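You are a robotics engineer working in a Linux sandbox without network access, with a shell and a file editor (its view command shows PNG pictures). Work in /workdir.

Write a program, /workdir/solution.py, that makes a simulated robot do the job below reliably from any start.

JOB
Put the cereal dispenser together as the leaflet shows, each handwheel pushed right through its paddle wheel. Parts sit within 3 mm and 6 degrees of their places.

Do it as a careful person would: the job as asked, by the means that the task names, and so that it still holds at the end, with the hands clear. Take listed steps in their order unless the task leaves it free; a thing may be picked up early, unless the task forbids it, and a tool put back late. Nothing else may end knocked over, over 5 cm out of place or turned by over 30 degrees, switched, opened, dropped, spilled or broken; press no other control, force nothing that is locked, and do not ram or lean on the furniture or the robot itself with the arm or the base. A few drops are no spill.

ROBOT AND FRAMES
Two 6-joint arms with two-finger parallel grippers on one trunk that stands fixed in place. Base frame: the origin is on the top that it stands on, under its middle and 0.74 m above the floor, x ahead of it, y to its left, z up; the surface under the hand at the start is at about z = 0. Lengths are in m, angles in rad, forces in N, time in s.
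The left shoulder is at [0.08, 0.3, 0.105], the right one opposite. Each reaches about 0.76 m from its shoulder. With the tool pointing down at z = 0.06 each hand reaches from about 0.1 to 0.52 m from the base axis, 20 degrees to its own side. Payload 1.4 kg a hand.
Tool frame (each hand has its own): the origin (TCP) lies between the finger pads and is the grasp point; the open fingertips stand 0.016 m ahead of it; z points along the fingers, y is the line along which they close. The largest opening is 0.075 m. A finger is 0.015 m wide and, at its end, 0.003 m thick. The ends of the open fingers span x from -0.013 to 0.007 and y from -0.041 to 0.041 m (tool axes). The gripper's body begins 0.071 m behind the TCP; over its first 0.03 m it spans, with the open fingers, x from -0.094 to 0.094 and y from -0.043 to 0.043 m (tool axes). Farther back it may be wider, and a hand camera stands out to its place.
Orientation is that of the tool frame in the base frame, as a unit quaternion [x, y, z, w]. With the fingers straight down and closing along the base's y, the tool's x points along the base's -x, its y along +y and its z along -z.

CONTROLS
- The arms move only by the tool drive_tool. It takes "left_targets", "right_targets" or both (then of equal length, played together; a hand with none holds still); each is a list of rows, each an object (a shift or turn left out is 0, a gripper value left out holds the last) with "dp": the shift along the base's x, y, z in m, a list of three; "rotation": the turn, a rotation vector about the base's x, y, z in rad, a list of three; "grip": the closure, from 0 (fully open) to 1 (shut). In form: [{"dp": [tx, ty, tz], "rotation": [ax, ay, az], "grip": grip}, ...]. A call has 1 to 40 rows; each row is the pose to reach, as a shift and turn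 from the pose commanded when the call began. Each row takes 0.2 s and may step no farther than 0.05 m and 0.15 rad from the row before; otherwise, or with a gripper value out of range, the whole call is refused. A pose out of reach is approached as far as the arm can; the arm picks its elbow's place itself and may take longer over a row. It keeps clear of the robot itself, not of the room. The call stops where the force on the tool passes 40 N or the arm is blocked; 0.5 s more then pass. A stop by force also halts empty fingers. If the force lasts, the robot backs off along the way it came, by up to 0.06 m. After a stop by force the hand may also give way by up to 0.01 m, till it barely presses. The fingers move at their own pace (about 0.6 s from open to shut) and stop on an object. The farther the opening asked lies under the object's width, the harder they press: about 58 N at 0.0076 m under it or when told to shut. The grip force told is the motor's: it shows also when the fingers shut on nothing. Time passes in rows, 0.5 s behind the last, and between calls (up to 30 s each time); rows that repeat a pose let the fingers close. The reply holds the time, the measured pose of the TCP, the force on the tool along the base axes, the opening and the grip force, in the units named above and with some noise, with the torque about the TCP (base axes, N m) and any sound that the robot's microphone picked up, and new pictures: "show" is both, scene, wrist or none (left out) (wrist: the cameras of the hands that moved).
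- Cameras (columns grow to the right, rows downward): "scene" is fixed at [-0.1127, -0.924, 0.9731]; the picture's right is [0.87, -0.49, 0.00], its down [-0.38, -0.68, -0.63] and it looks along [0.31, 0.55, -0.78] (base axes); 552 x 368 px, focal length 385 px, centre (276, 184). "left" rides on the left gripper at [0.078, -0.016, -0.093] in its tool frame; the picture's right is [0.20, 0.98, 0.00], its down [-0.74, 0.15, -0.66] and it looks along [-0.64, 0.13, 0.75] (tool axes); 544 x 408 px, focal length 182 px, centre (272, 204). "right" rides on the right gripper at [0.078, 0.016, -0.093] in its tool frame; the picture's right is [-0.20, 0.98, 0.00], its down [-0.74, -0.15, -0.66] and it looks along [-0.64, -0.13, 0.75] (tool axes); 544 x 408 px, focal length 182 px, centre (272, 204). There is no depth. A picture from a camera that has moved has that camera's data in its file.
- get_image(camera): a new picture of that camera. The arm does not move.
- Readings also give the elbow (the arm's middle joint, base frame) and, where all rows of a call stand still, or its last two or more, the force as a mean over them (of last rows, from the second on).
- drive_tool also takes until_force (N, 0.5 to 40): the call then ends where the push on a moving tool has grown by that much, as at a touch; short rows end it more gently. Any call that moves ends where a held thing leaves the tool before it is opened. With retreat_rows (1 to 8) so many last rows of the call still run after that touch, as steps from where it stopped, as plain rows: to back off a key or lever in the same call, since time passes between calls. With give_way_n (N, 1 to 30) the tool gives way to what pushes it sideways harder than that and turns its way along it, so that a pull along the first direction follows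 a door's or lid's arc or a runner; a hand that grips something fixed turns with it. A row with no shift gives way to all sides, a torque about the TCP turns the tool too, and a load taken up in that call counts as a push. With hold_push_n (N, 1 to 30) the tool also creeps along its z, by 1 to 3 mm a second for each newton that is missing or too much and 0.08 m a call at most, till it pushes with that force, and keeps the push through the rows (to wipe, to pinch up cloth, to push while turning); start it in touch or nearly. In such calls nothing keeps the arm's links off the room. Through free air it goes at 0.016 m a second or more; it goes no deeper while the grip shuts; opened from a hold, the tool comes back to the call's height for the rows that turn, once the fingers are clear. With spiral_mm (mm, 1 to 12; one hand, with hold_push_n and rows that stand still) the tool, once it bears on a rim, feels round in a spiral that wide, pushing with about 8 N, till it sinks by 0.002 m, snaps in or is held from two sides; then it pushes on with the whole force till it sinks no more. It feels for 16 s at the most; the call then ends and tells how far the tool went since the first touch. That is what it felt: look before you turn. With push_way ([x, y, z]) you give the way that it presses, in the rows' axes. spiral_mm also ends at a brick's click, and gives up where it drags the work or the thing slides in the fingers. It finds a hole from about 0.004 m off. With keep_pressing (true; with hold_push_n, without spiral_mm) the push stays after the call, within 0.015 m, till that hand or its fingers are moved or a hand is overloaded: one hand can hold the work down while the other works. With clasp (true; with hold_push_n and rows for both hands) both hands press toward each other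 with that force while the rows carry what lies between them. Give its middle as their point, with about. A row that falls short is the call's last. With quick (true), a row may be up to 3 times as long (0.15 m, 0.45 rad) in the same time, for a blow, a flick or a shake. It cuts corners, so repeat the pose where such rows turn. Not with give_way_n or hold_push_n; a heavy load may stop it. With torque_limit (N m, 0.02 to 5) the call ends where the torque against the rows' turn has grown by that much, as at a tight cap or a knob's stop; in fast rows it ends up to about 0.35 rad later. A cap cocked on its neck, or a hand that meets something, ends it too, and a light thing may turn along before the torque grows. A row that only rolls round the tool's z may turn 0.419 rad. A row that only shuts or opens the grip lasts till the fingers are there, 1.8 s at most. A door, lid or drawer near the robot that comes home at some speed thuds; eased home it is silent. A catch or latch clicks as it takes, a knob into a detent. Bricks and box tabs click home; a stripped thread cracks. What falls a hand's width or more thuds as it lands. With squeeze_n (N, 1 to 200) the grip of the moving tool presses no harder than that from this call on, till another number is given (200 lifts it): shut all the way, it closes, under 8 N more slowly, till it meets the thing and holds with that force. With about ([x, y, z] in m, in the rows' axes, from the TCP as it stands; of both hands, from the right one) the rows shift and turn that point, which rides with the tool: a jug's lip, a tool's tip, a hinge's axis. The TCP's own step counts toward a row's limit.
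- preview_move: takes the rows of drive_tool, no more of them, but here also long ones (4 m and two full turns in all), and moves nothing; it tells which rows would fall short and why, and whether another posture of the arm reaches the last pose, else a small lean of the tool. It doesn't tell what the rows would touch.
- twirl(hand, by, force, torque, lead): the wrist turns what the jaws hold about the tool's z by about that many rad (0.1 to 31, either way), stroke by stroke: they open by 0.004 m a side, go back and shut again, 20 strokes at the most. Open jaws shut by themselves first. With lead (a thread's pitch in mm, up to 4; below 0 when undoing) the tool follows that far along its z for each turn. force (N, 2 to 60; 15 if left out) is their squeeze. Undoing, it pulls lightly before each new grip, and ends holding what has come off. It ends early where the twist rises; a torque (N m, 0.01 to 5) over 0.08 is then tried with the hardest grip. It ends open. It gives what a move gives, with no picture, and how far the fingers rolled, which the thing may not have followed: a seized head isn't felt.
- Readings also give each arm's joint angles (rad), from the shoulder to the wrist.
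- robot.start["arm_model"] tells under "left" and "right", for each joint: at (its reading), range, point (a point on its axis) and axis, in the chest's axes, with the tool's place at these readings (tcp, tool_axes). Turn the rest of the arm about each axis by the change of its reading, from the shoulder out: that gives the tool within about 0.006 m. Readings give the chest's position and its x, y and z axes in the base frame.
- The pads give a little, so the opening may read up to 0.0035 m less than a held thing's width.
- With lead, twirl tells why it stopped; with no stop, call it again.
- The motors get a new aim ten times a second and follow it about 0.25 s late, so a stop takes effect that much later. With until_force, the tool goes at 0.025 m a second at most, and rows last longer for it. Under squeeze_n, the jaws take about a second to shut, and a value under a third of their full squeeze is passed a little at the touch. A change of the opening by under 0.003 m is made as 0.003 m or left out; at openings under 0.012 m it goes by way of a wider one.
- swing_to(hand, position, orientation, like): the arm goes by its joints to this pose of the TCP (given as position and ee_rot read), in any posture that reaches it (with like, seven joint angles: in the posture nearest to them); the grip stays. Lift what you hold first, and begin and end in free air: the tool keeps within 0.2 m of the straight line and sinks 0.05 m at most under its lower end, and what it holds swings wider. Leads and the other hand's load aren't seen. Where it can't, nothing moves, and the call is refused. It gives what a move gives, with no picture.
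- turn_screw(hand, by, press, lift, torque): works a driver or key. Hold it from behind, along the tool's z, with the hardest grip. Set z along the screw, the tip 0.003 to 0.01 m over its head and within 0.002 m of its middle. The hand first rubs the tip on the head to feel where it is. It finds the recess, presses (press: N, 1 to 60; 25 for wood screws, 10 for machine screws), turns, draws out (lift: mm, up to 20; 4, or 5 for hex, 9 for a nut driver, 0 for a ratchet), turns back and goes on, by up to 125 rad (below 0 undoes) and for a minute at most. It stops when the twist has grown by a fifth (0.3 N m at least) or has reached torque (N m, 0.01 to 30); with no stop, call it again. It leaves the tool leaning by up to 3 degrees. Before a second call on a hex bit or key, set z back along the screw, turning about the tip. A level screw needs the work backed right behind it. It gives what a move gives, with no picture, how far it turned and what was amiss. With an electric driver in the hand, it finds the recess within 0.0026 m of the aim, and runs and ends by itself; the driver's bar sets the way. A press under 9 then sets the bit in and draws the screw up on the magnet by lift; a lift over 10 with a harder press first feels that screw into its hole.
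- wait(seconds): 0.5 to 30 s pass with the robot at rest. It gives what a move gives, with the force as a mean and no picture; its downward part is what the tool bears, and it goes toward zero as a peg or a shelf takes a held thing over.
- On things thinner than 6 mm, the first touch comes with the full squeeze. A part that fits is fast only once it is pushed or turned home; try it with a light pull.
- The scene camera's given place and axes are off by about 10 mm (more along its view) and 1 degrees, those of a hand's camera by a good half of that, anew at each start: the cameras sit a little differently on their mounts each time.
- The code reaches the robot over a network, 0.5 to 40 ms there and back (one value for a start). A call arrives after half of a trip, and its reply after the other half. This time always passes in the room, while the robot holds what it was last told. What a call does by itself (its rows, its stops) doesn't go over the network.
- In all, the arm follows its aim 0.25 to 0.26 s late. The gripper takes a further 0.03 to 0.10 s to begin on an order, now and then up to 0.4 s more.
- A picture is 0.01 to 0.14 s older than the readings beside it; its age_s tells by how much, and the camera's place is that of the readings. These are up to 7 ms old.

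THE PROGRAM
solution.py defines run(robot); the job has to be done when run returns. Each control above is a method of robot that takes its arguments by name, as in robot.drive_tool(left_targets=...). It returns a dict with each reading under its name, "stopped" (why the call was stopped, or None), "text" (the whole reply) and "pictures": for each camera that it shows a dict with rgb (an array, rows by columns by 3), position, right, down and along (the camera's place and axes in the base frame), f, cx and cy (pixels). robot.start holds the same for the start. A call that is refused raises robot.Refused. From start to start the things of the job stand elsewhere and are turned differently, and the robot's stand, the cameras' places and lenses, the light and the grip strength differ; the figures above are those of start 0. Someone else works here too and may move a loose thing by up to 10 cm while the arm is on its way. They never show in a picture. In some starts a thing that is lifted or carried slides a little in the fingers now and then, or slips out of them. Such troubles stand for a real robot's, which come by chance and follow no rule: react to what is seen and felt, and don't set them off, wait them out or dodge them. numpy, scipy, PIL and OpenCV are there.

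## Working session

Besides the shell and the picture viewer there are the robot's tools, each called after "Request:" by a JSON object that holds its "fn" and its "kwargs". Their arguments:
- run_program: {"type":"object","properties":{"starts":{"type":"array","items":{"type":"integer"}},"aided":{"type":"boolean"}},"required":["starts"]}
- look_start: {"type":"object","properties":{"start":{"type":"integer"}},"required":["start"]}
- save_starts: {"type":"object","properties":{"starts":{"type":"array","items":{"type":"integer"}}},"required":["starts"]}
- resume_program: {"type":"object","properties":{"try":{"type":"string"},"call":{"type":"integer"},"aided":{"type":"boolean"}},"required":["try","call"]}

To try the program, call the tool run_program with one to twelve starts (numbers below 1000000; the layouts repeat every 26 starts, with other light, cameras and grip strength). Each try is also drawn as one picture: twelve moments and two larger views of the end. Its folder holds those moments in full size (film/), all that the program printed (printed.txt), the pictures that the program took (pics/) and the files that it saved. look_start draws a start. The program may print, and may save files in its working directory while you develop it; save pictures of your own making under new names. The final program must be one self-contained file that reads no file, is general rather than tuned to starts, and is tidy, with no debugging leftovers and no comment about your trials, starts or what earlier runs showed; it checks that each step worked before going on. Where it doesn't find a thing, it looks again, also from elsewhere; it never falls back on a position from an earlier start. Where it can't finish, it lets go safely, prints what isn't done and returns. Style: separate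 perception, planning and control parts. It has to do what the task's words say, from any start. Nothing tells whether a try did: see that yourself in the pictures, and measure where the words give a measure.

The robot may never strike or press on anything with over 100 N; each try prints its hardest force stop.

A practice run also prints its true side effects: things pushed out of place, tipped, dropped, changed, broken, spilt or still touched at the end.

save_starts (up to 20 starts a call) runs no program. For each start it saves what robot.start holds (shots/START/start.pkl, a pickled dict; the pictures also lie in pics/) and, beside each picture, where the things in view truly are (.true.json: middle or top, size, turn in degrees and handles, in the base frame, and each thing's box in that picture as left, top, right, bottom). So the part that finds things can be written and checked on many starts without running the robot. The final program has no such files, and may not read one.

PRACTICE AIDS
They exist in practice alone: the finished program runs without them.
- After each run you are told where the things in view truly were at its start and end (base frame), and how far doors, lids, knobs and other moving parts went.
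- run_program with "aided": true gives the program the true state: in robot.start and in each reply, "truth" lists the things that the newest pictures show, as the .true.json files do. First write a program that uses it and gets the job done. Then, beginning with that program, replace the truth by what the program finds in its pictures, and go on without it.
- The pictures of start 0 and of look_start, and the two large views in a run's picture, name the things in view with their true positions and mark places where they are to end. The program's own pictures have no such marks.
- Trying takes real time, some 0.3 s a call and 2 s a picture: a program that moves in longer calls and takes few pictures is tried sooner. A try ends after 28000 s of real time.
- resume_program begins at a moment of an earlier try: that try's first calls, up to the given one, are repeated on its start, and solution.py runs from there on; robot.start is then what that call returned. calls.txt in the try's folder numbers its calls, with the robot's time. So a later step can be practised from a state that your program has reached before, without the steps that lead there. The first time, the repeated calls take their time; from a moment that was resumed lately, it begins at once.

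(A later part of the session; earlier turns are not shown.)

Request:
{"fn": "run_program", "kwargs": {"starts": [269,270,271,284,285,286,287,288], "aided": true}}

```text
start 269: the program ran to its end; ended at 975 s after 474 calls; force stops 0; side effects: none; picture: runs/053_start269/film.png
truly, at the start (base frame, m): dispenser stand middle [0.276, -0.305, 0.065], turned -83.0 degrees; crumb tray middle [0.268, -0.764, 0.01], turned -4.0 degrees; dispenser bridge middle [0.261, 0.179, 0.006], turned -10.0 degrees; dispenser chute middle [0.126, -0.081, 0.033], turned -122.0 degrees; paddle wheel middle [0.243, -0.068, 0.019], turned -78.0 degrees; orange handwheel middle [0.217, 0.062, 0.017], turned -90.0 degrees; cereal hopper middle [0.338, -0.093, 0.065], turned -89.0 degrees; orange hopper lid middle [0.342, 0.032, 0.016], turned -90.0 degrees; dispenser chute middle [0.123, -0.519, 0.033], turned -70.0 degrees; paddle wheel middle [0.129, -0.612, 0.019], turned -95.0 degrees; green handwheel middle [0.217, -0.662, 0.017], turned -90.0 degrees; cereal hopper middle [0.325, -0.515, 0.065], turned -90.0 degrees; green hopper lid middle [0.326, -0.645, 0.016], turned -88.0 degrees; dispenser leaflet middle [0.601, 0.101, 0.133], turned -91.0 degrees; card deck middle [0.585, 0.62, 0.01], turned -83.0 degrees
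truly, at the end (base frame, m): dispenser stand middle [0.338, -0.345, 0.065], turned -81.0 degrees; crumb tray middle [0.338, -0.345, 0.026], turned -81.0 degrees; dispenser bridge middle [0.338, -0.345, 0.116], turned -81.0 degrees; dispenser chute middle [0.329, -0.286, 0.139], turned 99.0 degrees; paddle wheel middle [0.329, -0.285, 0.157], turned -80.0 degrees; orange handwheel middle [0.319, -0.287, 0.157], turned -80.0 degrees; cereal hopper middle [0.329, -0.285, 0.231], turned -80.0 degrees; orange hopper lid middle [0.33, -0.285, 0.305], turned -170.0 degrees; dispenser chute middle [0.347, -0.405, 0.139], turned 99.0 degrees; paddle wheel middle [0.348, -0.405, 0.157], turned -80.0 degrees; green handwheel middle [0.336, -0.406, 0.157], turned -80.0 degrees; cereal hopper middle [0.347, -0.405, 0.231], turned -81.0 degrees; green hopper lid middle [0.347, -0.405, 0.305], turned -81.0 degrees
The dispenser is put together.

start 270: the program ran to its end; ended at 982 s after 483 calls; force stops 0; side effects: none; picture: runs/053_start270/film.png
truly, at the start (base frame, m): dispenser stand middle [0.281, -0.296, 0.065], turned -99.0 degrees; crumb tray middle [0.199, -0.778, 0.01], turned 1.0 degrees; dispenser bridge middle [0.236, 0.173, 0.006], turned -8.0 degrees; dispenser chute middle [0.205, -0.094, 0.033], turned -95.0 degrees; paddle wheel middle [0.174, -0.014, 0.019], turned -92.0 degrees; orange handwheel middle [0.217, 0.062, 0.017], turned -90.0 degrees; cereal hopper middle [0.332, -0.08, 0.065], turned -87.0 degrees; orange hopper lid middle [0.347, 0.04, 0.016], turned -86.0 degrees; dispenser chute middle [0.112, -0.474, 0.033], turned -74.0 degrees; paddle wheel middle [0.156, -0.579, 0.019], turned -93.0 degrees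; green handwheel middle [0.217, -0.662, 0.017], turned -90.0 degrees; cereal hopper middle [0.347, -0.515, 0.065], turned -90.0 degrees; green hopper lid middle [0.361, -0.64, 0.016], turned -96.0 degrees; dispenser leaflet middle [0.586, 0.094, 0.133], turned -93.0 degrees; card deck middle [0.585, 0.62, 0.01], turned -83.0 degrees
truly, at the end (base frame, m): dispenser stand middle [0.301, -0.301, 0.065], turned -92.0 degrees; crumb tray middle [0.301, -0.301, 0.026], turned 88.0 degrees; dispenser bridge middle [0.301, -0.301, 0.116], turned 88.0 degrees; dispenser chute middle [0.303, -0.241, 0.139], turned -92.0 degrees; paddle wheel middle [0.303, -0.241, 0.157], turned -92.0 degrees; orange handwheel middle [0.293, -0.241, 0.157], turned -97.0 degrees; cereal hopper middle [0.304, -0.241, 0.231], turned -92.0 degrees; orange hopper lid middle [0.305, -0.242, 0.305], turned -92.0 degrees; dispenser chute middle [0.3, -0.361, 0.139], turned 89.0 degrees; paddle wheel middle [0.3, -0.361, 0.157], turned -91.0 degrees; green handwheel middle [0.289, -0.361, 0.157], turned -91.0 degrees; cereal hopper middle [0.301, -0.361, 0.231], turned -90.0 degrees; green hopper lid middle [0.301, -0.361, 0.305], turned -90.0 degrees
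The dispenser is put together.

start 271: the program ran to its end; ended at 909 s after 496 calls; force stops 0; side effects: none; picture: runs/053_start271/film.png
truly, at the start (base frame, m): dispenser stand middle [0.212, -0.204, 0.065], turned -95.0 degrees; crumb tray middle [0.162, -0.656, 0.01], turned -2.0 degrees; dispenser bridge middle [0.286, 0.292, 0.006], turned -21.0 degrees; dispenser chute middle [0.166, -0.004, 0.033], turned -111.0 degrees; paddle wheel middle [0.279, 0.014, 0.019], turned -100.0 degrees; orange handwheel middle [0.217, 0.162, 0.017], turned -90.0 degrees; cereal hopper middle [0.414, -0.05, 0.065], turned -89.0 degrees; orange hopper lid middle [0.381, 0.12, 0.016], turned -116.0 degrees; dispenser chute middle [0.123, -0.422, 0.033], turned -109.0 degrees; paddle wheel middle [0.219, -0.49, 0.019], turned -93.0 degrees; green handwheel middle [0.217, -0.562, 0.017], turned -90.0 degrees; cereal hopper middle [0.437, -0.297, 0.065], turned -84.0 degrees; green hopper lid middle [0.342, -0.445, 0.016], turned -57.0 degrees; dispenser leaflet middle [0.588, 0.128, 0.133], turned -89.0 degrees
truly, at the end (base frame, m): dispenser stand middle [0.291, -0.191, 0.065], turned -88.0 degrees; crumb tray middle [0.292, -0.192, 0.026], turned 92.0 degrees; dispenser bridge middle [0.291, -0.192, 0.116], turned -88.0 degrees; dispenser chute middle [0.289, -0.131, 0.139], turned -88.0 degrees; paddle wheel middle [0.289, -0.132, 0.157], turned -88.0 degrees; orange handwheel middle [0.217, 0.162, 0.017], turned -90.0 degrees; cereal hopper middle [0.407, -0.591, 0.065], turned -138.0 degrees; orange hopper lid middle [0.381, 0.12, 0.016], turned -116.0 degrees; dispenser chute middle [0.293, -0.252, 0.139], turned -88.0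 degrees; paddle wheel middle [0.293, -0.253, 0.157], turned -88.0 degrees; green handwheel middle [0.217, -0.562, 0.017], turned -90.0 degrees; cereal hopper middle [0.351, -0.753, 0.065], turned -138.0 degrees; green hopper lid middle [0.342, -0.445, 0.016], turned -57.0 degrees
Not done, or not in its place: orange handwheel, green handwheel, hopper, hopper, orange lid, green lid.

start 284: the program ran to its end; ended at 1218 s after 615 calls; force stops 0; side effects: none; picture: runs/053_start284/film.png
truly, at the start (base frame, m): dispenser stand middle [0.28, -0.201, 0.065], turned -84.0 degrees; crumb tray middle [0.181, -0.677, 0.01], turned -19.0 degrees; dispenser bridge middle [0.313, 0.282, 0.006], turned -5.0 degrees; dispenser chute middle [0.149, -0.043, 0.033], turned -86.0 degrees; paddle wheel middle [0.204, 0.096, 0.019], turned -75.0 degrees; orange handwheel middle [0.217, 0.162, 0.017], turned -90.0 degrees; cereal hopper middle [0.323, 0.011, 0.065], turned -92.0 degrees; orange hopper lid middle [0.37, 0.163, 0.016], turned -96.0 degrees; dispenser chute middle [0.146, -0.433, 0.033], turned -113.0 degrees; paddle wheel middle [0.23, -0.407, 0.019], turned -91.0 degrees; green handwheel middle [0.217, -0.562, 0.017], turned -90.0 degrees; cereal hopper middle [0.345, -0.415, 0.065], turned -83.0 degrees; green hopper lid middle [0.403, -0.547, 0.016], turned -94.0 degrees; dispenser leaflet middle [0.581, 0.11, 0.133], turned -87.0 degrees
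truly, at the end (base frame, m): dispenser stand middle [0.287, -0.198, 0.065], turned -87.0 degrees; crumb tray middle [0.287, -0.199, 0.026], turned 93.0 degrees; dispenser bridge middle [0.287, -0.199, 0.116], turned 93.0 degrees; dispenser chute middle [0.285, -0.138, 0.139], turned -87.0 degrees; paddle wheel middle [0.285, -0.138, 0.157], turned -86.0 degrees; orange handwheel middle [0.274, -0.138, 0.157], turned -92.0 degrees; cereal hopper middle [0.285, -0.138, 0.231], turned -87.0 degrees; orange hopper lid middle [0.285, -0.138, 0.305], turned -87.0 degrees; dispenser chute middle [0.29, -0.259, 0.139], turned -87.0 degrees; paddle wheel middle [0.29, -0.258, 0.157], turned -87.0 degrees; green handwheel middle [0.279, -0.259, 0.157], turned -87.0 degrees; cereal hopper middle [0.289, -0.259, 0.231], turned -87.0 degrees; green hopper lid middle [0.289, -0.258, 0.305], turned -87.0 degrees
The dispenser is put together.

start 285: the program ran to its end; ended at 899 s after 437 calls; force stops 0; side effects: none; picture: runs/053_start285/film.png
truly, at the start (base frame, m): dispenser stand middle [0.278, -0.298, 0.065], turned -80.0 degrees; crumb tray middle [0.226, -0.789, 0.01], turned 25.0 degrees; dispenser bridge middle [0.313, 0.207, 0.006], turned -10.0 degrees; dispenser chute middle [0.193, -0.093, 0.033], turned -123.0 degrees; paddle wheel middle [0.201, -0.001, 0.019], turned -100.0 degrees; orange handwheel middle [0.217, 0.062, 0.017], turned -90.0 degrees; cereal hopper middle [0.359, -0.078, 0.065], turned -99.0 degrees; orange hopper lid middle [0.353, 0.071, 0.016], turned -95.0 degrees; dispenser chute middle [0.146, -0.367, 0.033], turned -87.0 degrees; paddle wheel middle [0.13, -0.58, 0.019], turned -54.0 degrees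; green handwheel middle [0.217, -0.662, 0.017], turned -90.0 degrees; cereal hopper middle [0.319, -0.521, 0.065], turned -96.0 degrees; green hopper lid middle [0.417, -0.656, 0.016], turned -115.0 degrees; dispenser leaflet middle [0.613, 0.073, 0.133], turned -90.0 degrees; card deck middle [0.585, 0.62, 0.01], turned -83.0 degrees
truly, at the end (base frame, m): dispenser stand middle [0.306, -0.3, 0.065], turned -87.0 degrees; crumb tray middle [0.306, -0.299, 0.026], turned -87.0 degrees; dispenser bridge middle [0.307, -0.3, 0.116], turned 93.0 degrees; dispenser chute middle [0.304, -0.24, 0.139], turned -86.0 degrees; paddle wheel middle [0.305, -0.239, 0.157], turned -86.0 degrees; orange handwheel middle [0.293, -0.24, 0.157], turned 99.0 degrees; cereal hopper middle [0.304, -0.24, 0.231], turned -86.0 degrees; orange hopper lid middle [0.305, -0.24, 0.305], turned -86.0 degrees; dispenser chute middle [0.31, -0.359, 0.139], turned -87.0 degrees; paddle wheel middle [0.311, -0.359, 0.157], turned 93.0 degrees; green handwheel middle [0.3, -0.359, 0.157], turned -88.0 degrees; cereal hopper middle [0.311, -0.359, 0.231], turned -87.0 degrees; green hopper lid middle [0.311, -0.359, 0.305], turned -87.0 degrees
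The dispenser is put together.

start 286: the program ran to its end; ended at 1210 s after 578 calls; force stops 0; side effects: none; picture: runs/053_start286/film.png
truly, at the start (base frame, m): dispenser stand middle [0.274, -0.309, 0.065], turned -90.0 degrees; crumb tray middle [0.34, -0.752, 0.01], turned 3.0 degrees; dispenser bridge middle [0.278, 0.175, 0.006], turned -12.0 degrees; dispenser chute middle [0.095, -0.132, 0.033], turned -93.0 degrees; paddle wheel middle [0.121, -0.037, 0.019], turned -99.0 degrees; orange handwheel middle [0.217, 0.062, 0.017], turned -90.0 degrees; cereal hopper middle [0.371, -0.089, 0.065], turned -103.0 degrees; orange hopper lid middle [0.34, 0.041, 0.016], turned -88.0 degrees; dispenser chute middle [0.136, -0.48, 0.033], turned -67.0 degrees; paddle wheel middle [0.18, -0.593, 0.019], turned -53.0 degrees; green handwheel middle [0.217, -0.662, 0.017], turned -90.0 degrees; cereal hopper middle [0.436, -0.412, 0.065], turned -97.0 degrees; green hopper lid middle [0.396, -0.609, 0.016], turned -84.0 degrees; dispenser leaflet middle [0.581, 0.105, 0.133], turned -86.0 degrees; card deck middle [0.585, 0.62, 0.01], turned -83.0 degrees
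truly, at the end (base frame, m): dispenser stand middle [0.299, -0.223, 0.065], turned -90.0 degrees; crumb tray middle [0.299, -0.223, 0.026], turned -90.0 degrees; dispenser bridge middle [0.3, -0.223, 0.116], turned 90.0 degrees; dispenser chute middle [0.3, -0.163, 0.139], turned 90.0 degrees; paddle wheel middle [0.301, -0.163, 0.157], turned 90.0 degrees; orange handwheel middle [0.29, -0.164, 0.157], turned 96.0 degrees; cereal hopper middle [0.3, -0.163, 0.231], turned -180.0 degrees; orange hopper lid middle [0.301, -0.163, 0.305], turned -90.0 degrees; dispenser chute middle [0.3, -0.284, 0.139], turned -89.0 degrees; paddle wheel middle [0.299, -0.283, 0.157], turned 91.0 degrees; green handwheel middle [0.288, -0.283, 0.157], turned -90.0 degrees; cereal hopper middle [0.3, -0.284, 0.231], turned -90.0 degrees; green hopper lid middle [0.301, -0.283, 0.305], turned 0.0 degrees
The dispenser is put together.

start 287: the program ran to its end; ended at 1006 s after 490 calls; force stops 0; side effects: none; picture: runs/053_start287/film.png
truly, at the start (base frame, m): dispenser stand middle [0.255, -0.199, 0.065], turned -81.0 degrees; crumb tray middle [0.265, -0.661, 0.01], turned -3.0 degrees; dispenser bridge middle [0.281, 0.29, 0.006], turned -19.0 degrees; dispenser chute middle [0.133, 0.01, 0.033], turned -100.0 degrees; paddle wheel middle [0.296, 0.053, 0.019], turned -99.0 degrees; orange handwheel middle [0.217, 0.162, 0.017], turned -90.0 degrees; cereal hopper middle [0.394, 0.025, 0.065], turned -87.0 degrees; orange hopper lid middle [0.33, 0.142, 0.016], turned -90.0 degrees; dispenser chute middle [0.166, -0.41, 0.033], turned -77.0 degrees; paddle wheel middle [0.135, -0.484, 0.019], turned -95.0 degrees; green handwheel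 middle [0.217, -0.562, 0.017], turned -90.0 degrees; cereal hopper middle [0.431, -0.319, 0.065], turned -114.0 degrees; green hopper lid middle [0.403, -0.465, 0.016], turned -101.0 degrees; dispenser leaflet middle [0.584, 0.126, 0.133], turned -93.0 degrees
truly, at the end (base frame, m): dispenser stand middle [0.27, -0.129, 0.065], turned -82.0 degrees; crumb tray middle [0.27, -0.13, 0.026], turned 99.0 degrees; dispenser bridge middle [0.271, -0.129, 0.116], turned -82.0 degrees; dispenser chute middle [0.262, -0.07, 0.139], turned -81.0 degrees; paddle wheel middle [0.262, -0.07, 0.157], turned -81.0 degrees; orange handwheel middle [0.251, -0.071, 0.157], turned -83.0 degrees; cereal hopper middle [0.262, -0.07, 0.231], turned -82.0 degrees; orange hopper lid middle [0.263, -0.07, 0.305], turned -82.0 degrees; dispenser chute middle [0.279, -0.189, 0.139], turned -81.0 degrees; green handwheel middle [0.269, -0.191, 0.157], turned -80.0 degrees; cereal hopper middle [0.279, -0.189, 0.231], turned -80.0 degrees; green hopper lid middle [0.28, -0.189, 0.305], turned -80.0 degrees
The dispenser is put together.

start 288: the program ran to its end; ended at 1187 s after 561 calls; force stops 0; side effects: none; picture: runs/053_start288/film.png
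truly, at the start (base frame, m): dispenser stand middle [0.222, -0.207, 0.065], turned -90.0 degrees; crumb tray middle [0.249, -0.678, 0.01], turned 18.0 degrees; dispenser bridge middle [0.322, 0.276, 0.006], turned 7.0 degrees; dispenser chute middle [0.099, -0.047, 0.033], turned -71.0 degrees; paddle wheel middle [0.268, 0.072, 0.019], turned -74.0 degrees; orange handwheel middle [0.217, 0.162, 0.017], turned -90.0 degrees; cereal hopper middle [0.362, -0.082, 0.065], turned -74.0 degrees; orange hopper lid middle [0.37, 0.087, 0.016], turned -91.0 degrees; dispenser chute middle [0.179, -0.405, 0.033], turned -105.0 degrees; paddle wheel middle [0.139, -0.49, 0.019], turned -68.0 degrees; green handwheel middle [0.217, -0.562, 0.017], turned -90.0 degrees; cereal hopper middle [0.382, -0.385, 0.065], turned -123.0 degrees; green hopper lid middle [0.33, -0.542, 0.016], turned -90.0 degrees; dispenser leaflet middle [0.596, 0.16, 0.133], turned -92.0 degrees
truly, at the end (base frame, m): dispenser stand middle [0.271, -0.124, 0.065], turned -83.0 degrees; crumb tray middle [0.271, -0.125, 0.026], turned 98.0 degrees; dispenser bridge middle [0.271, -0.124, 0.116], turned -83.0 degrees; dispenser chute middle [0.264, -0.064, 0.139], turned -82.0 degrees; paddle wheel middle [0.264, -0.064, 0.157], turned 97.0 degrees; orange handwheel middle [0.253, -0.066, 0.157], turned -85.0 degrees; cereal hopper middle [0.265, -0.065, 0.231], turned -82.0 degrees; orange hopper lid middle [0.265, -0.065, 0.305], turned -82.0 degrees; dispenser chute middle [0.279, -0.183, 0.139], turned -82.0 degrees; green handwheel middle [0.268, -0.184, 0.157], turned -82.0 degrees; cereal hopper middle [0.279, -0.184, 0.231], turned -82.0 degrees; green hopper lid middle [0.28, -0.184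, 0.305], turned 8.0 degrees
The dispenser is put together.
```

```bash
cd /workdir && tools/sm 053
```

```text
== 053_start269 474   975 
 ho>R st>R trR brR chR chR pwR pwR ohR ghR hoR hoR olR glR FIN
  END tr0.0 br0.0 ch0.4 ch0.9 pawh0.9 pawh0.9 orha0.6 grha1.3 ho0.9 ho0.9 orli1.6 grli0.9
The dispenser is put together.
== 053_start270 483   982 
 br>L st>R trR brR chR chR pw>R pwR pwR ohL ghR hoR hoR olR glR FIN
  END tr0.0/0.82 br0.0/0.82 ch0.1 ch1.1 pawh0.1 pawh1.1 orha0.3 grha0.5 ho0.9 ho2.1 orli2.1 grli2.1
The dispenser is put together.
== 053_start271 496   909 
 ho>R ho>R st>R st>R trR br>L brR 
  !178 the right arm finds no clear way x58
  br>R brR chL chR pwR pwR 
  !492 too many attempts have failed
  END tr1.4 br1.0 ch0.1 ch1.0 pawh1.0 pawh2.0 orha330.9/9.00 grha347.1/9.00 ho503.1/9.00 ho532.0/9.00 orli393.7/9.00 grli351.5/9.00
Not done, or not in its place: orange handwheel, green handwheel, hopper, hopper, orange lid, green lid.
== 053_start284 615  1218 
 st>R st>R st>R st>R trR ch>R br>L brR chR chR pwR ho>R pwR ohL ghR hoR hoR 
  !443 the hopper has moved
  hoR olR glR 
  !569 the orange handwheel does not sit right
  ohL FIN
  END tr1.0 br1.0/0.78 ch1.1 ch1.1 pawh1.1 pawh0.1 orha0.7 grha1.1 ho1.1 ho1.6 orli1.1 grli1.1
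The dispenser is put together.
== 053_start285 437   898 
 st>R trR br>L brR chR chR pwR pwR ohL ghR hoR hoR olR glR FIN
  END tr1.0 br1.0 ch1.1 ch1.3 pawh2.4 pawh2.1 orha0.7 grha1.8 ho1.1 ho2.1 orli2.1 grli2.1
The dispenser is put together.
== 053_start286 578  1210 
 ho>R st>R trR br>L brR chR chR pwR pwR ohL ghR hoR hoR olR glR 
  !524 the orange handwheel does not sit right
  ohL FIN
  END tr0.0 br1.0 ch1.0 ch1.4 pawh2.0 pawh0.0 orha1.6 grha0.8 ho1.0 ho1.4 orli2.0 grli2.0
The dispenser is put together.
== 053_start287 490  1006 
 st>R trR brL 
  !108 the bridge does not come in line with its place
  br>L brL chL chR pw>R pwR pwR ohL ghR hoL hoR olR glR FIN
  END tr1.0 br1.0 ch0.6 ch0.9 pawh0.6 pawh0.9 orha0.5 grha1.4 ho0.6 ho0.9 orli1.4 grli1.8
The dispenser is put together.
== 053_start288 561  1187 
 br>L ho>R st>R 
  !55 the stand has moved
  st>R trR brL chR ch>R chR pw>L pwR pwR oh>L ohL ghR hoR hoR olL glR 
  !492 the right arm stopped in row 7 (right hand): the held thing left the tool; the commanded pose is now
  !507 the right arm stopped in row 6 (right hand): the held thing left the tool; the commanded pose is now
  glR FIN
  END tr1.0 br0.0 ch0.6 ch0.9 pawh0.6 pawh0.6 orha0.6 grha0.8 ho1.4 ho0.8 orli1.4 grli1.7
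The dispenser is put together.
```

```bash
cd /workdir && X='CHECKP|glide' N=26 W=190 tools/lg 053_start271 160 190; X='CHECKP|glide' N=14 W=190 tools/lg 053_start271 340 362;  cat src/j_room.py | sed -n 60,180p
```

```text
/workdir/runs/053_start271
161 305 look scene 
162 305 look left br 0.65/537
164 310 look left br 0.46/537
167 315 grip 49 -> 49.5
169 317 look left br 0.54/540
169 317 DONE bridge T [-295.4 -177.8 6. ] yaw 75 tilt 0 z [0.0, 0.012] bel [-1. -0. -0.] st [0.291, -0.191]
169 317 MOVE bridge right 3.1 seat [ 87. 32. 85. 64. 109. 97.] [ 22. -4. 106. 71. 70. -72.] plan 1s
172 333 look right br 0.62/395
174 338 look right br 0.64/497
176 344 grip 0 -> 35.4
178 348 look right br 0.66/440
178 348 TROUBLE the right arm finds no clear way T [-293.4 -177.9 26. ] yaw 75 tilt 1 z [0.019, 0.034] bel [-1. -1. 1.] st [0.291, -0.191]
179 348 look right br 0.66/440
180 348 look right br 0.66/440
181 348 look scene 
181 348 MOVE bridge right 2.6 seat [ 86. 32. 80. 70. 109. 98.] [ 22. -4. 106. 70. 71. -71.] plan 1s
181 348 TROUBLE the right arm finds no clear way T [-293.4 -177.9 27. ] yaw 75 tilt 1 z [0.019, 0.034] bel [-1. -1. -0.] st [0.291, -0.191]
182 348 look right br 0.66/440
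183 348 look right br 0.66/440
184 348 look scene 
184 348 MOVE bridge right 4.4 seat [ 86. 32. 80. 70. 109. 98.] [ 22. -4. 106. 70. 71. -71.] plan 1s
184 348 TROUBLE the right arm finds no clear way T [-293.4 -177.9 27. ] yaw 75 tilt 1 z [0.02, 0.034] bel [-1. -1. -0.] st [0.291, -0.191]
185 348 look right br 0.66/440
186 348 look right br 0.66/440
187 348 look scene 
187 348 MOVE bridge right 6.6 [ 0.1 -0.6] [ 86. 32. 80. 70. 109. 98.] [-84. 3. 126. 31. 82. -22.] plan 2s
/workdir/runs/053_start271
340 348 look scene 
340 348 MOVE bridge right 10.3 [ 0.1 -0.66] [ 86. 32. 80. 70. 109. 97.] [-81. 21. 102. 52. 109. 78.] plan 4s
340 348 TROUBLE the right arm finds no clear way T [-295.4 -178.8 31. ] yaw 75 tilt 1 z [0.024, 0.037] bel [-0. 0. -2.] st [0.291, -0.191]
341 348 look right br 0.71/443
342 348 look right br 0.71/443
343 348 look scene 
343 348 MOVE bridge right 10.3 [ 0.24 -0.68] [ 86. 32. 80. 70. 109. 97.] [ -67. 38. 76. 70. 70. -108.] plan 3s
343 348 TROUBLE the right arm finds no clear way T [-295.4 -178.8 31. ] yaw 75 tilt 1 z [0.024, 0.037] bel [-0. 0. -2.] st [0.291, -0.191]
344 348 look right br 0.70/443
345 348 look right br 0.71/443
346 348 look scene 
346 348 MOVE bridge right 10.4 [ 0.1 -0.66] [ 86. 32. 80. 70. 109. 97.] [-83. 16. 110. 35. 99. 26.] plan 4s
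346 348 TROUBLE the right arm finds no clear way T [-295.4 -178.8 31. ] yaw 75 tilt 1 z [0.024, 0.037] bel [-0. 0. -2.] st [0.291, -0.191]
347 348 look right br 0.71/443
        points, axes, tool = arm_chain(self.hand, q - self.misreading)
        hand, own = carry(tool, self.balls[:, :3]), np.concatenate([points[:, 1:2], link_centres(points, axes)[:, :5]], 1)
        foot = norm(np.maximum(np.abs(hand - (arm_root(self.hand) + FOOT_OFFSET) * [1, 1, 0]) - FOOT_HALF, 0))
        return np.minimum((norm(hand[:, :, None] - own[:, None]) - OWN_RADII).min(2), foot) - self.balls[:, 3] - TREMOR_ROOM

    def clearance(self, q, trusted=None):
        """The least gap to the room and to the arm itself. Fingers may come near the trusted parts and the table."""
        points, axes, tool = arm_chain(self.hand, q)
        hand, radii = carry(tool, self.balls[:, :3]), self.balls[:, 3]
        fingers, rest = hand[:, :FINGER_COUNT], hand[:, FINGER_COUNT:]
        credit = 0.0 if trusted is None else FINGER_TRUST
        gaps = [np.minimum(self.room.gaps(fingers, trusted or ()), fingers[..., 2] + credit) - radii[:FINGER_COUNT],
                np.minimum(self.room.gaps(rest), rest[..., 2]) - radii[FINGER_COUNT:],
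                self.room.gaps(link_centres(points, axes)) - LINK_RADII, self.own_gaps(q)]
        return np.minimum(np.concatenate(gaps, 1).min(1), FAR_ENOUGH)


def posture(hand, azimuth, radius, height, pitch):
    """Joint angles that put the tool that far from the shoulder's axis and over the table, leaning outward."""
    pose = frame(arm_root(hand) * [1, 1, 0], rot_z(azimuth)) @ frame(np.stack([radius, 0 * radius, height], -1), rot_y(-pitch) @ FINGERS_DOWN)
    return joints_for(hand, pose)


def arm_boxes(hand, q):
    """Boxes, as (pose, half sizes in millimetres), around an arm; the robot wants much room at its links."""
    points, axes, tool = arm_chain(hand, q)
    boxes = [(frame(centre), 3 * [radius / MM + 45 - 15 * (k < 3)]) for k, (centre, radius) in enumerate(zip(link_centres(points, axes), LINK_RADII))]
    return boxes + [(frame(arm_root(hand) - 0.03 * UP), (48, 48, 78)), (tool @ at(6, 0, -115), (103, 50, 50)),
                    (tool @ at(-30, 0, -26), (45, 50, 42))]


def between(start, end, spacing):
    shares = np.linspace(0, 1, int(np.abs(end - start) @ LEVERS / spacing) + 2)
    return start + shares[:, None] * (end - start)


def dense(path, spacing):
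    return np.concatenate([between(a, b, spacing)[:-1] for a, b in zip(path, path[1:])] + [path[-1:]])


class Route:
    """Finds a way between two postures. An empty hand keeps over the height of all loose things where it can."""

    def __init__(self, body, start, goal):
        self.body, self.ends, self.climb = body, np.array([start, goal]), 0.0
        self.end_gaps, self.end_tools = body.clearance(self.ends), tool_pose(body.hand, self.ends)

    def lay_nodes(self):
        """Postures near each end, and travelling postures in between."""
        body, tools = self.body, self.end_tools
        nearby = [shifted(tool, height * way) for tool in tools for way in (UP, -tool[:3, 2])
                  for height in (0.015, 0.03, 0.05, 0.08, 0.11)]
        random = np.random.default_rng(0)
        for tool in tools:
            sizes = random.uniform(0.1, 1, (130, 1))
            shifts = sizes * (0.13 * UP + 0.05 * random.normal(size=(130, 3)))
            twists = Rotation.from_rotvec(sizes * 0.25 * random.normal(size=(130, 3))).as_matrix()
            nearby += list(frame(tool[:3, 3] + shifts, twists @ tool[:3, :3]))
        radius, height, pitch = np.meshgrid(np.arange(0.13, 0.42, 0.07), np.arange(0.07, 0.45, 0.06), np.arange(0, 61, 20) * DEG)
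        levels = posture(body.hand, 0.0, radius.ravel(), height.ravel(), pitch.ravel())
        nodes, groups = [joints_for(body.hand, np.array(nearby))], [-1 - np.arange(len(nearby))]
        for heading in self.ends[:, 0]:
            for roll in self.ends[:, 5]:
                nodes.append(np.c_[np.full(len(levels), heading), levels[:, 1:5], np.full(len(levels), roll)])
                groups.append(np.arange(len(levels)))
        usable = body.spare(np.concatenate(nodes)) > 0.07
        self.nodes, self.groups = np.concatenate(nodes)[usable], np.concatenate(groups)[usable]

    def slack(self, q, margin):
        """The clearance beyond the margin, which shrinks toward the two ends."""
        travel = np.abs(q[:, None] - self.ends) @ LEVERS
        gaps = self.body.clearance(q) - np.minimum((self.end_gaps - 3 * MM + 0.06 * travel).min(1), margin)
        places, ends = tool_pose(self.body.hand, q)[:, :3, 3], self.end_tools[:, :3, 3]
        lowest = (ends[:, 2] - 0.05 + self.climb * norm(places[:, None, :2] - ends[:, :2])).min(1)
        return np.minimum(gaps, places[:, 2] - np.minimum(lowest, OVERHEAD))

    def is_straight(self, margin):
        return self.passable(*self.ends, margin)

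    def passable(self, a, b, margin):
        q = between(a, b, 0.015)
        return all(len(part) == 0 or self.slack(part, margin).min() >= 0 for part in (q[2::4], q))

    def search(self, margin, patience=120):
        clear = self.slack(self.nodes, margin) >= 0
        nodes, groups = np.concatenate([self.ends, self.nodes[clear]]), np.r_[-1000, -1001, self.groups[clear]]
        places = tool_pose(self.body.hand, nodes)[:, :3, 3]
        lengths = norm((nodes[:, None] - nodes) * LEVERS) + norm(places[:, None] - places)
        linked = (np.argsort(np.argsort(lengths, 1), 1) < 12) | (groups[:, None] == groups)
        lengths, checked = (lengths + 0.01) * (linked | linked.T), set()
        for _ in range(patience):
            before = dijkstra(csr_matrix(lengths), indices=1, return_predecessors=True)[1]
            if before[0] < 0:
                break
            path = [0]
            while path[-1] != 1:
                path.append(before[path[-1]])
            failed = [(a, b) for a, b in zip(path, path[1:])
                      if (a, b) not in checked and not self.passable(nodes[a], nodes[b], margin)]
            if not failed:
                return self.shortened(list(nodes[path]), margin)
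            checked.update(zip(path, path[1:]))
            for a, b in failed:
                lengths[a, b] = lengths[b, a] = 0
        return None

    def shortened(self, path, margin):
        for k in range(len(path) - 2):
            for skip in range(len(path) - 1, k + 1, -1):
                if self.passable(path[k], path[skip], margin):
                    del path[k + 1:skip]
                    break

    def find(self):
        self.lay_nodes()
        for self.climb, margin in ((1.4, 0.028), (0.0, 0.028), (0.0, 0.018), (0.0, 0.01), (0.0, 0.006))[self.body.laden:]:
            path = self.ends if self.is_straight(margin) else self.search(margin)
            if path is not None:
                return path
        return None
```

```bash
cd /workdir && export OMP_NUM_THREADS=1 && cat tools/hw.py | head -5; for r in 284 286; do python3 tools/hw.py 053_start$r | cut -c1-600; grep -A1 -B6 'handwheel does not sit' runs/053_start$r/log.txt | cut -c1-190; done
```

```text
"""hw.py run : true handwheel y against its chute over the calls"""
import sys,pickle,glob,re,numpy as np
for d in sorted(glob.glob('/workdir/runs/%s*'%sys.argv[1])):
    class U(pickle.Unpickler):
        def persistent_load(s,p): return None
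053_start284 255:paddle w 284:hopper r 302:paddle w 329:orange h 364:green ha 402:hopper r 438:hopper r 446:hopper r 480:orange l 513:green li 570:orange h
    orange 364:-0.3 391:0.7 429:3.7 435:2.7 591:-0.3 600:0.7
    green 393:-0.3 429:1.7 470:0.7
556  1059  look left  tr 0.51/42 br 0.44/123 !ch 0.00/0 ho 0.53/57 orha 0.68/33 orli 0.48/97 ch 0.54/50 ho 0.48/129 grha 0.60/22 grli 0.51/59
559  1069  look right  ch 0.55/70
562  1080  look left  tr 0.45/49 br 0.40/115 ch 0.51/16 !pawh 0.00/0 ho 0.48/96 orha 0.70/32 orli 0.46/90 ch 0.64/46 !pawh 0.00/0 ho 0.37/133 grha 0.60/29 grli 0.58/117
562  1080   verify orha True 1.06
565  1096  look right  orha 0.72/52
569  1110  look left  orha 0.73/47
569  1110 TROUBLE the orange handwheel does not sit right T [ 59.   -1.1 305. ] yaw 0 tilt 0 z [0.289, 0.321] bel [ 1. -1. -0.] st [0.286, -0.198]
570  1110  look scene 
053_start286 271:orange h 305:green ha 341:hopper r 404:hopper r 438:orange l 481:green li 525:orange h
    orange 296:0.7 341:-0.3 373:6.7 385:5.7 394:6.7 396:5.7 401:6.7 430:5.7 554:-0.3
    green 332:0.7 341:-0.3 385:1.7
515  1050  look left  tr 0.50/37 br 0.47/100 ch 0.49/38 ho 0.46/57 !orha 0.26/28 orli 0.48/91 !ch 0.41/4 ho 0.53/126 grha 0.70/20 !grli 0.32/56
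517  1053  look left  !orha 0.25/29 ch 0.47/24 grli 0.55/121
520  1068  look right  orha 0.73/63
520  1068   verify orha True 1.84
522  1072  look right  orha 0.72/38
524  1076  look right  orha 0.73/64
524  1076 TROUBLE the orange handwheel does not sit right T [ 60.   2. 305.] yaw 90 tilt 0 z [0.289, 0.321] bel [ 2. -1. -1.] st [0.299, -0.223]
525  1076  look scene 
```

```bash
cd /workdir; wc -l src/*; cat src/n_handle.py
```

```text
   128 src/a_math.py
    99 src/b_shape.py
   103 src/c_arm.py
   211 src/d_parts.py
   293 src/e_fit.py
   223 src/f_world.py
   291 src/g_sight.py
   180 src/j_room.py
   472 src/k_plan.py
   162 src/m_control.py
   266 src/n_handle.py
   181 src/p_job.py
  2609 total


# ======================================================================================
# Control: taking a part, putting it in its place and checking that it is there
# ======================================================================================

PRESS = 2.5 * MM


class Hand:
    """One arm, guided by the eyes."""

    def __init__(self, robot, world, eyes, name):
        self.world, self.eyes, self.name = world, eyes, name
        self.arm, self.tool = Arm(robot, world, name), world.tools[name]
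        self.gripped = None

    def look(self, watched=()):
        return self.eyes.look(self.name, watched)

    def body(self, opening=0.0):
        """The arm, with what it holds, in the room as it is now."""
        idle = self.world.tools[other(self.name)]
        room = Room(self.world.layout(), self.world.rests + arm_boxes(idle.hand, idle.joints()))
        load = [carry(part.local, part.kind.skin) for part in self.world.known() if part.parent is self.tool]
        return Body(self.tool, room, max(opening, self.tool.opening), *load)

    def go(self, goal, grip=None, settle=False, short=0.0):
        """Goes to a tool pose, or stops that far short of it. Tells whether there was a way to go."""
        body = self.body(grip or 0.0)
        path = Route(body, self.tool.joints(), joints_for(self.name, goal)).find()
        if path is None:
            raise Trouble(f"the {self.name} arm finds no clear way")
        path = dense(path, 0.01)
        count = np.flatnonzero(apart(tool_pose(self.name, path), goal) >= short).max(initial=0)
        if count:
            self.arm.travel(path[:count + 1], body, grip, settle)
        return count > 0

    def park(self):
        if np.abs(self.tool.joints() - PARKED[self.name]).max() > 8 * DEG:
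            self.go(tool_pose(self.name, PARKED[self.name]))

    def rise(self):
        """Goes straight up from the start, over everything that stands on the table."""
        start = self.tool.pose()
        outward = unit((start[:3, 3] - arm_root(self.name)) * [1, 1, 0])
        pitched = rot_exp(np.cross(outward, UP) * 22 * DEG) @ start[:3, :3]
        poses = np.array([start, shifted(start, 0.015 * UP), frame(start[:3, 3] + 0.1 * UP - 0.04 * outward, pitched)])
        self.arm.travel(joints_for(self.name, poses), self.body())

    def withdraw(self, shift):
        self.arm.glide([shifted(self.tool.pose(), shift)], step=5 * MM, tail=3, free=False)

    def confirm(self, part, expected):
        """Makes sure that a part still lies where the plan has it. Tells whether it showed."""
        sight = self.look([part])
        if part.misses or not part.known:
            raise Change(f"the {part.name} is not where it was")
        part.relabel(part.pose(), expected)
        if apart(part.pose(), expected) > 0.012 or angle_between(part.pose(), expected) > 10 * DEG:
            raise Change(f"the {part.name} has moved")
        return part in sight.fits

    def approach(self, part, hold):
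        """Brings the open hand over a part, with a look from a safe distance on the way."""
        relative = inverse(hold.place.pose) @ hold.tool
        hover = lambda: shifted(part.pose() @ relative, hold.back)
        shown = self.go(hover(), hold.grasp.opening, short=0.08) and self.confirm(part, hold.place.pose)
        self.go(hover(), hold.grasp.opening, settle=True)
        for _ in range(3):
            if not (self.confirm(part, hold.place.pose) or shown):
                raise Trouble(f"the {part.name} does not show from above")
            if apart(self.tool.pose(), hover()) < 6 * MM:
                break
            self.arm.glide([hover()])
        return hover(), part.pose() @ relative

    def close_on(self, part, hover, target, grasp):
        self.arm.glide([hover, target], step=5 * MM)
        if apart(self.tool.pose(), target) > 1.5 * MM:
            self.arm.glide([target])
        self.arm.grip(0.0)
        if abs(self.tool.opening + 1.2 * MM - grasp.width) > 4 * MM:
            raise Trouble(f"the fingers did not close on the {part.name} as they should")

    def take(self, part, hold):
        hover, target = self.approach(part, hold)
        try:
            self.close_on(part, hover, target, hold.grasp)
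        except Trouble:
            self.arm.relax()
            self.arm.grip(hold.grasp.opening)
            self.withdraw(hover[:3, 3] - self.tool.pose()[:3, 3])
            raise
        variants = part.kind.symmetries @ hold.grasp.pose
        actual = inverse(part.pose()) @ self.tool.pose()
        nominal = variants[np.argmin(angle_between(variants, actual) + 10 * apart(variants, actual))]
        grasp = nudged(nominal, offset(nominal, actual) * [1, 0, 1, 0, 1, 0])
        part.put(self.tool, inverse(grasp), spread((2, 0.7, 2), (1.5, 3, 1.5)))
        part.grasp, self.gripped = hold.grasp, self.tool.opening
        self.withdraw(hold.place.way)
        self.watch_held(part)

    def watch_held(self, part, others=()):
        """Sees how a part sits in the fingers now, and whether some others have moved. Tells what showed."""
        part.loosen(spread((0.5, 0.2, 0.5), (0.3, 0.6, 0.3)))
        sight = self.look([part, *others])
        if part.misses == 1:
            sight = self.look([part, *others])
        if self.has_lost(part):
            raise Change(f"the {part.name} has slipped out of the fingers")
        return sight.fits

    def has_lost(self, part):
        return self.tool.opening < self.gripped - 5 * MM or (part.misses > 1 and self.tool.opening < 0.5 * self.gripped + 0.3 * MM)

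    def carry_near(self, part, place):
        """Carries a part toward its place, and makes sure from a safe distance that nothing has moved there."""
        supports = [(support, support.pose()) for support in place.supports]
        if self.go(shifted(place.pose, place.way) @ inverse(part.local), short=0.11):
            self.eyes.look("scene")
            self.watch_held(part, place.supports[-1:])
        if any(not support.known or apart(support.pose(), pose) > 0.015 for support, pose in supports):
            raise Change("the stand has moved")

    def vantage(self, part, seat):
        """A tool pose near the front of a seat from which its supports show past the held part, and whether they will."""
        front, body = seat.pose_at(norm(seat.way)) @ inverse(part.local), self.body()
        draws = np.random.default_rng(0).uniform(-1, 1, (2, 120, 3))
        tilts = Rotation.from_rotvec(draws[0] * np.linspace(-0.3, 0.55, 120).clip(0)[:, None]).as_matrix()
        poses = frame(front[:3, 3] + draws[1] * [0.065, 0.065, 0.02] + 0.035 * UP, tilts @ front[:3, :3])
        q = joints_for(self.name, poses)
        poses = poses[(body.spare(q) > 0.1) & (body.clearance(q) > 0.02)]
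        shown = np.array([self.eyes.would_show(self.name, pose, seat.place().supports).sum() for pose in poses])
        for k in np.argsort(1500 * apart(poses, front) + 200 * angle_between(poses, front) - 80 * np.sqrt(np.minimum(shown, 200) / 30)):
            if Route(body, *joints_for(self.name, np.array([poses[k], front]))).is_straight(0.01):
                return poses[k], shown[k] > 60
        return front, False

    def align(self, part, seat):
        """Brings a held part right in front of its seat, looking and correcting in turn, and asking less each time."""
        for slack in np.geomspace(1, 3.5, 14) * MM:
            ready = seat.depth + 0.02 * part.kind.radius + 2 * slack
            self.arm.glide([seat.pose_at(ready) @ inverse(part.local)])
            across, along = seat.misfit(ready)
            if across < slack and abs(along) < 2 * slack:
                self.watch_held(part)
                if part.misses > 1:
                    raise Trouble(f"it does not show how the {part.name} sits in the fingers")
                across, along = seat.misfit(ready)
                if across < 1.2 * slack and abs(along) < 3 * slack:
                    return
        raise Trouble(f"the {part.name} does not come in line with its place")

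    def press(self, part, seat, aside, gap, snug, enough):
        """Moves a held part on till that gap is left, feeling round where it bears on a rim. Tells if it got there."""
        target = lambda beyond: shifted(seat.pose_at(gap or -beyond), aside * (gap > 0))
        self.arm.glide([target(PRESS) @ inverse(part.local)], step=2 * MM, tail=5, free=False)
        for inner, (outer, beyond) in zip([1 * MM, *seat.feels[:, 0]], seat.feels):
            if seat.misfit(gap)[1] < snug:
                break
            self.arm.sweep(seat.spiral(target(beyond), inner, outer) @ inverse(part.local))
        self.watch_held(part)
        return seat.misfit(gap)[1] < enough

    def nest(self, part, seat):
        """Sets a part between low rails: its far corner first, well inside, then against the rails, the held wall last."""
        half, hand = np.abs(part.kind.skin).max(0)[:2] / MM, inverse(part.local)[:2, 3] / MM
        sides, held = np.where(hand < 0, 1, -1), np.abs(hand) > 0.8 * half
        corner = at(*sides * half)
        for outward, height, rise in ((-4 - held, 11, 8), (-4 - held, -1.5, 8), (4.5, -1, 8), (4, -1, 5 * held), (1 + 2.5 * held, -1, -4 * held)):
            slopes = sides * rise / (2 * half)
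            tipped = corner @ at(*sides * outward, height, rot_x(-slopes[1]) @ rot_y(slopes[0])) @ inverse(corner)
            self.arm.glide([seat.pose() @ tipped @ inverse(part.local)], step=2 * MM, tail=2, free=False)
        self.watch_held(part)
        across, along = seat.misfit(0.0)
        return along < seat.snug or (along < seat.slack and across < seat.snug)

    def engage(self, part, seat):
        """Takes a part from right in front of its seat into it."""
        if not len(seat.feels):
            return self.nest(part, seat)
        aside = seat.next_aim() + seat.lead * self.tool.pose()[:3, 2] * [1, 1, 0]
        past_rim, home = seat.stages()
        if not (self.press(part, seat, aside, *past_rim) and self.press(part, seat, aside, *home)):
            return False
        return seat.misfit(0.0)[1] < seat.snug + 1 * MM or self.press(part, seat, aside, *home)

    def insert(self, part, seat):
        front, supports = lambda: seat.pose_at(norm(seat.way)) @ inverse(part.local), seat.place().supports
        vantage, in_sight = self.vantage(part, seat)
        self.go(vantage)
        if not set(supports) & set(self.watch_held(part, supports[-1:])) and in_sight:
            raise Trouble(f"the place for the {part.name} does not show")
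        self.go(front(), settle=True)
        for _ in range(4):
            self.align(part, seat)
            if self.engage(part, seat):
                return
            self.withdraw((seat.depth + 3 * MM - seat.misfit(0.0)[1]) * seat.direction())
        seat.support.suspect = True
        self.arm.glide([front()], tail=3)
        raise Trouble(f"the {part.name} does not go in")

    def centre(self, part, seat):
        """Draws the parts under a seated one back to the middle of their play."""
        if seat.shallow and norm(seat.off_centre()) > 0.8 * MM:
            self.arm.glide([shifted(seat.pose_at(-1 * MM), -seat.off_centre()) @ inverse(part.local)], tail=6, free=False)

    def set_down(self, part, place):
        tool = lambda shift: shifted(place.pose, shift) @ inverse(part.local)
        self.go(tool(place.way), settle=True)
        self.watch_held(part)
        for beyond in (1.5 * MM, 7 * MM):
            self.arm.glide([tool(-beyond * UP)], step=3 * MM, tail=4, free=False)
            if (part.pose() - place.pose)[2, 3] < 6 * MM:
                return
        self.withdraw(place.way)
        raise Trouble(f"the {part.name} does not come down on the table")

    def slide(self, part, place):
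        """Draws a heavy part over the table."""
        start = part.kind.level(part.pose())
        count = int(max(apart(start, place.pose), part.kind.radius * angle_between(start, place.pose)) / 0.01) + 1
        self.arm.haul([blend(start, place.pose, k / count) @ inverse(start) @ self.tool.pose() for k in range(1, count + 1)])
        part.loosen(spread((3, 1, 3), (2, 6, 2)))
        self.watch_held(part)

    def let_go(self, part, seat):
        self.arm.relax()
        self.arm.grip(part.grasp.release())
        if seat:
            part.put(seat.support.part, seat.local, seat.play)
            seat.support.part.loosen(spread((1, 1, 0), (0, 0, 0.3)))
        else:
            part.lay(part.kind.level(part.pose()), 5, 4)

    def push_home(self, seat, opening=9 * MM):
        """Pushes with the fingers on the knob of a handwheel that has been let go, as it may jam while it is held."""
        start, balls = self.tool.pose(), gripper_balls(self.name, opening)[:FINGER_COUNT]
        x, y, z = carry(inverse(seat.pose()) @ start, balls[:, :3]).T
        touch = np.max(y + balls[:, 3], where=np.hypot(x, z) < KNOB_RADIUS * MM + balls[:, 3] / 2, initial=KNOB_FACE * MM) - KNOB_FACE * MM
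        before = lambda gap: shifted(start, (touch + gap) * seat.direction())
        self.arm.glide([before(12 * MM)], tail=4)
        self.arm.grip(opening)
        self.arm.glide([before(-8 * MM)], step=2.5 * MM, tail=5, free=False)
        self.arm.glide([before(12 * MM)], tail=2, free=False)
        self.arm.grip(seat.part.grasp.release())

    def put(self, part, hold, seat):
        """Brings a held part to its place and lets go. Tells whether it then showed."""
        if seat:
            self.carry_near(part, hold.place)
            self.insert(part, seat)
            self.centre(part, seat)
        elif hold.place.way.any():
            self.carry_near(part, hold.place)
            self.set_down(part, hold.place)
        else:
            self.slide(part, hold.place)
        self.let_go(part, seat)
        if seat and "handwheel" in part.name:
            self.push_home(seat)
        self.withdraw(hold.back)
        return part in self.look([part]).fits
```

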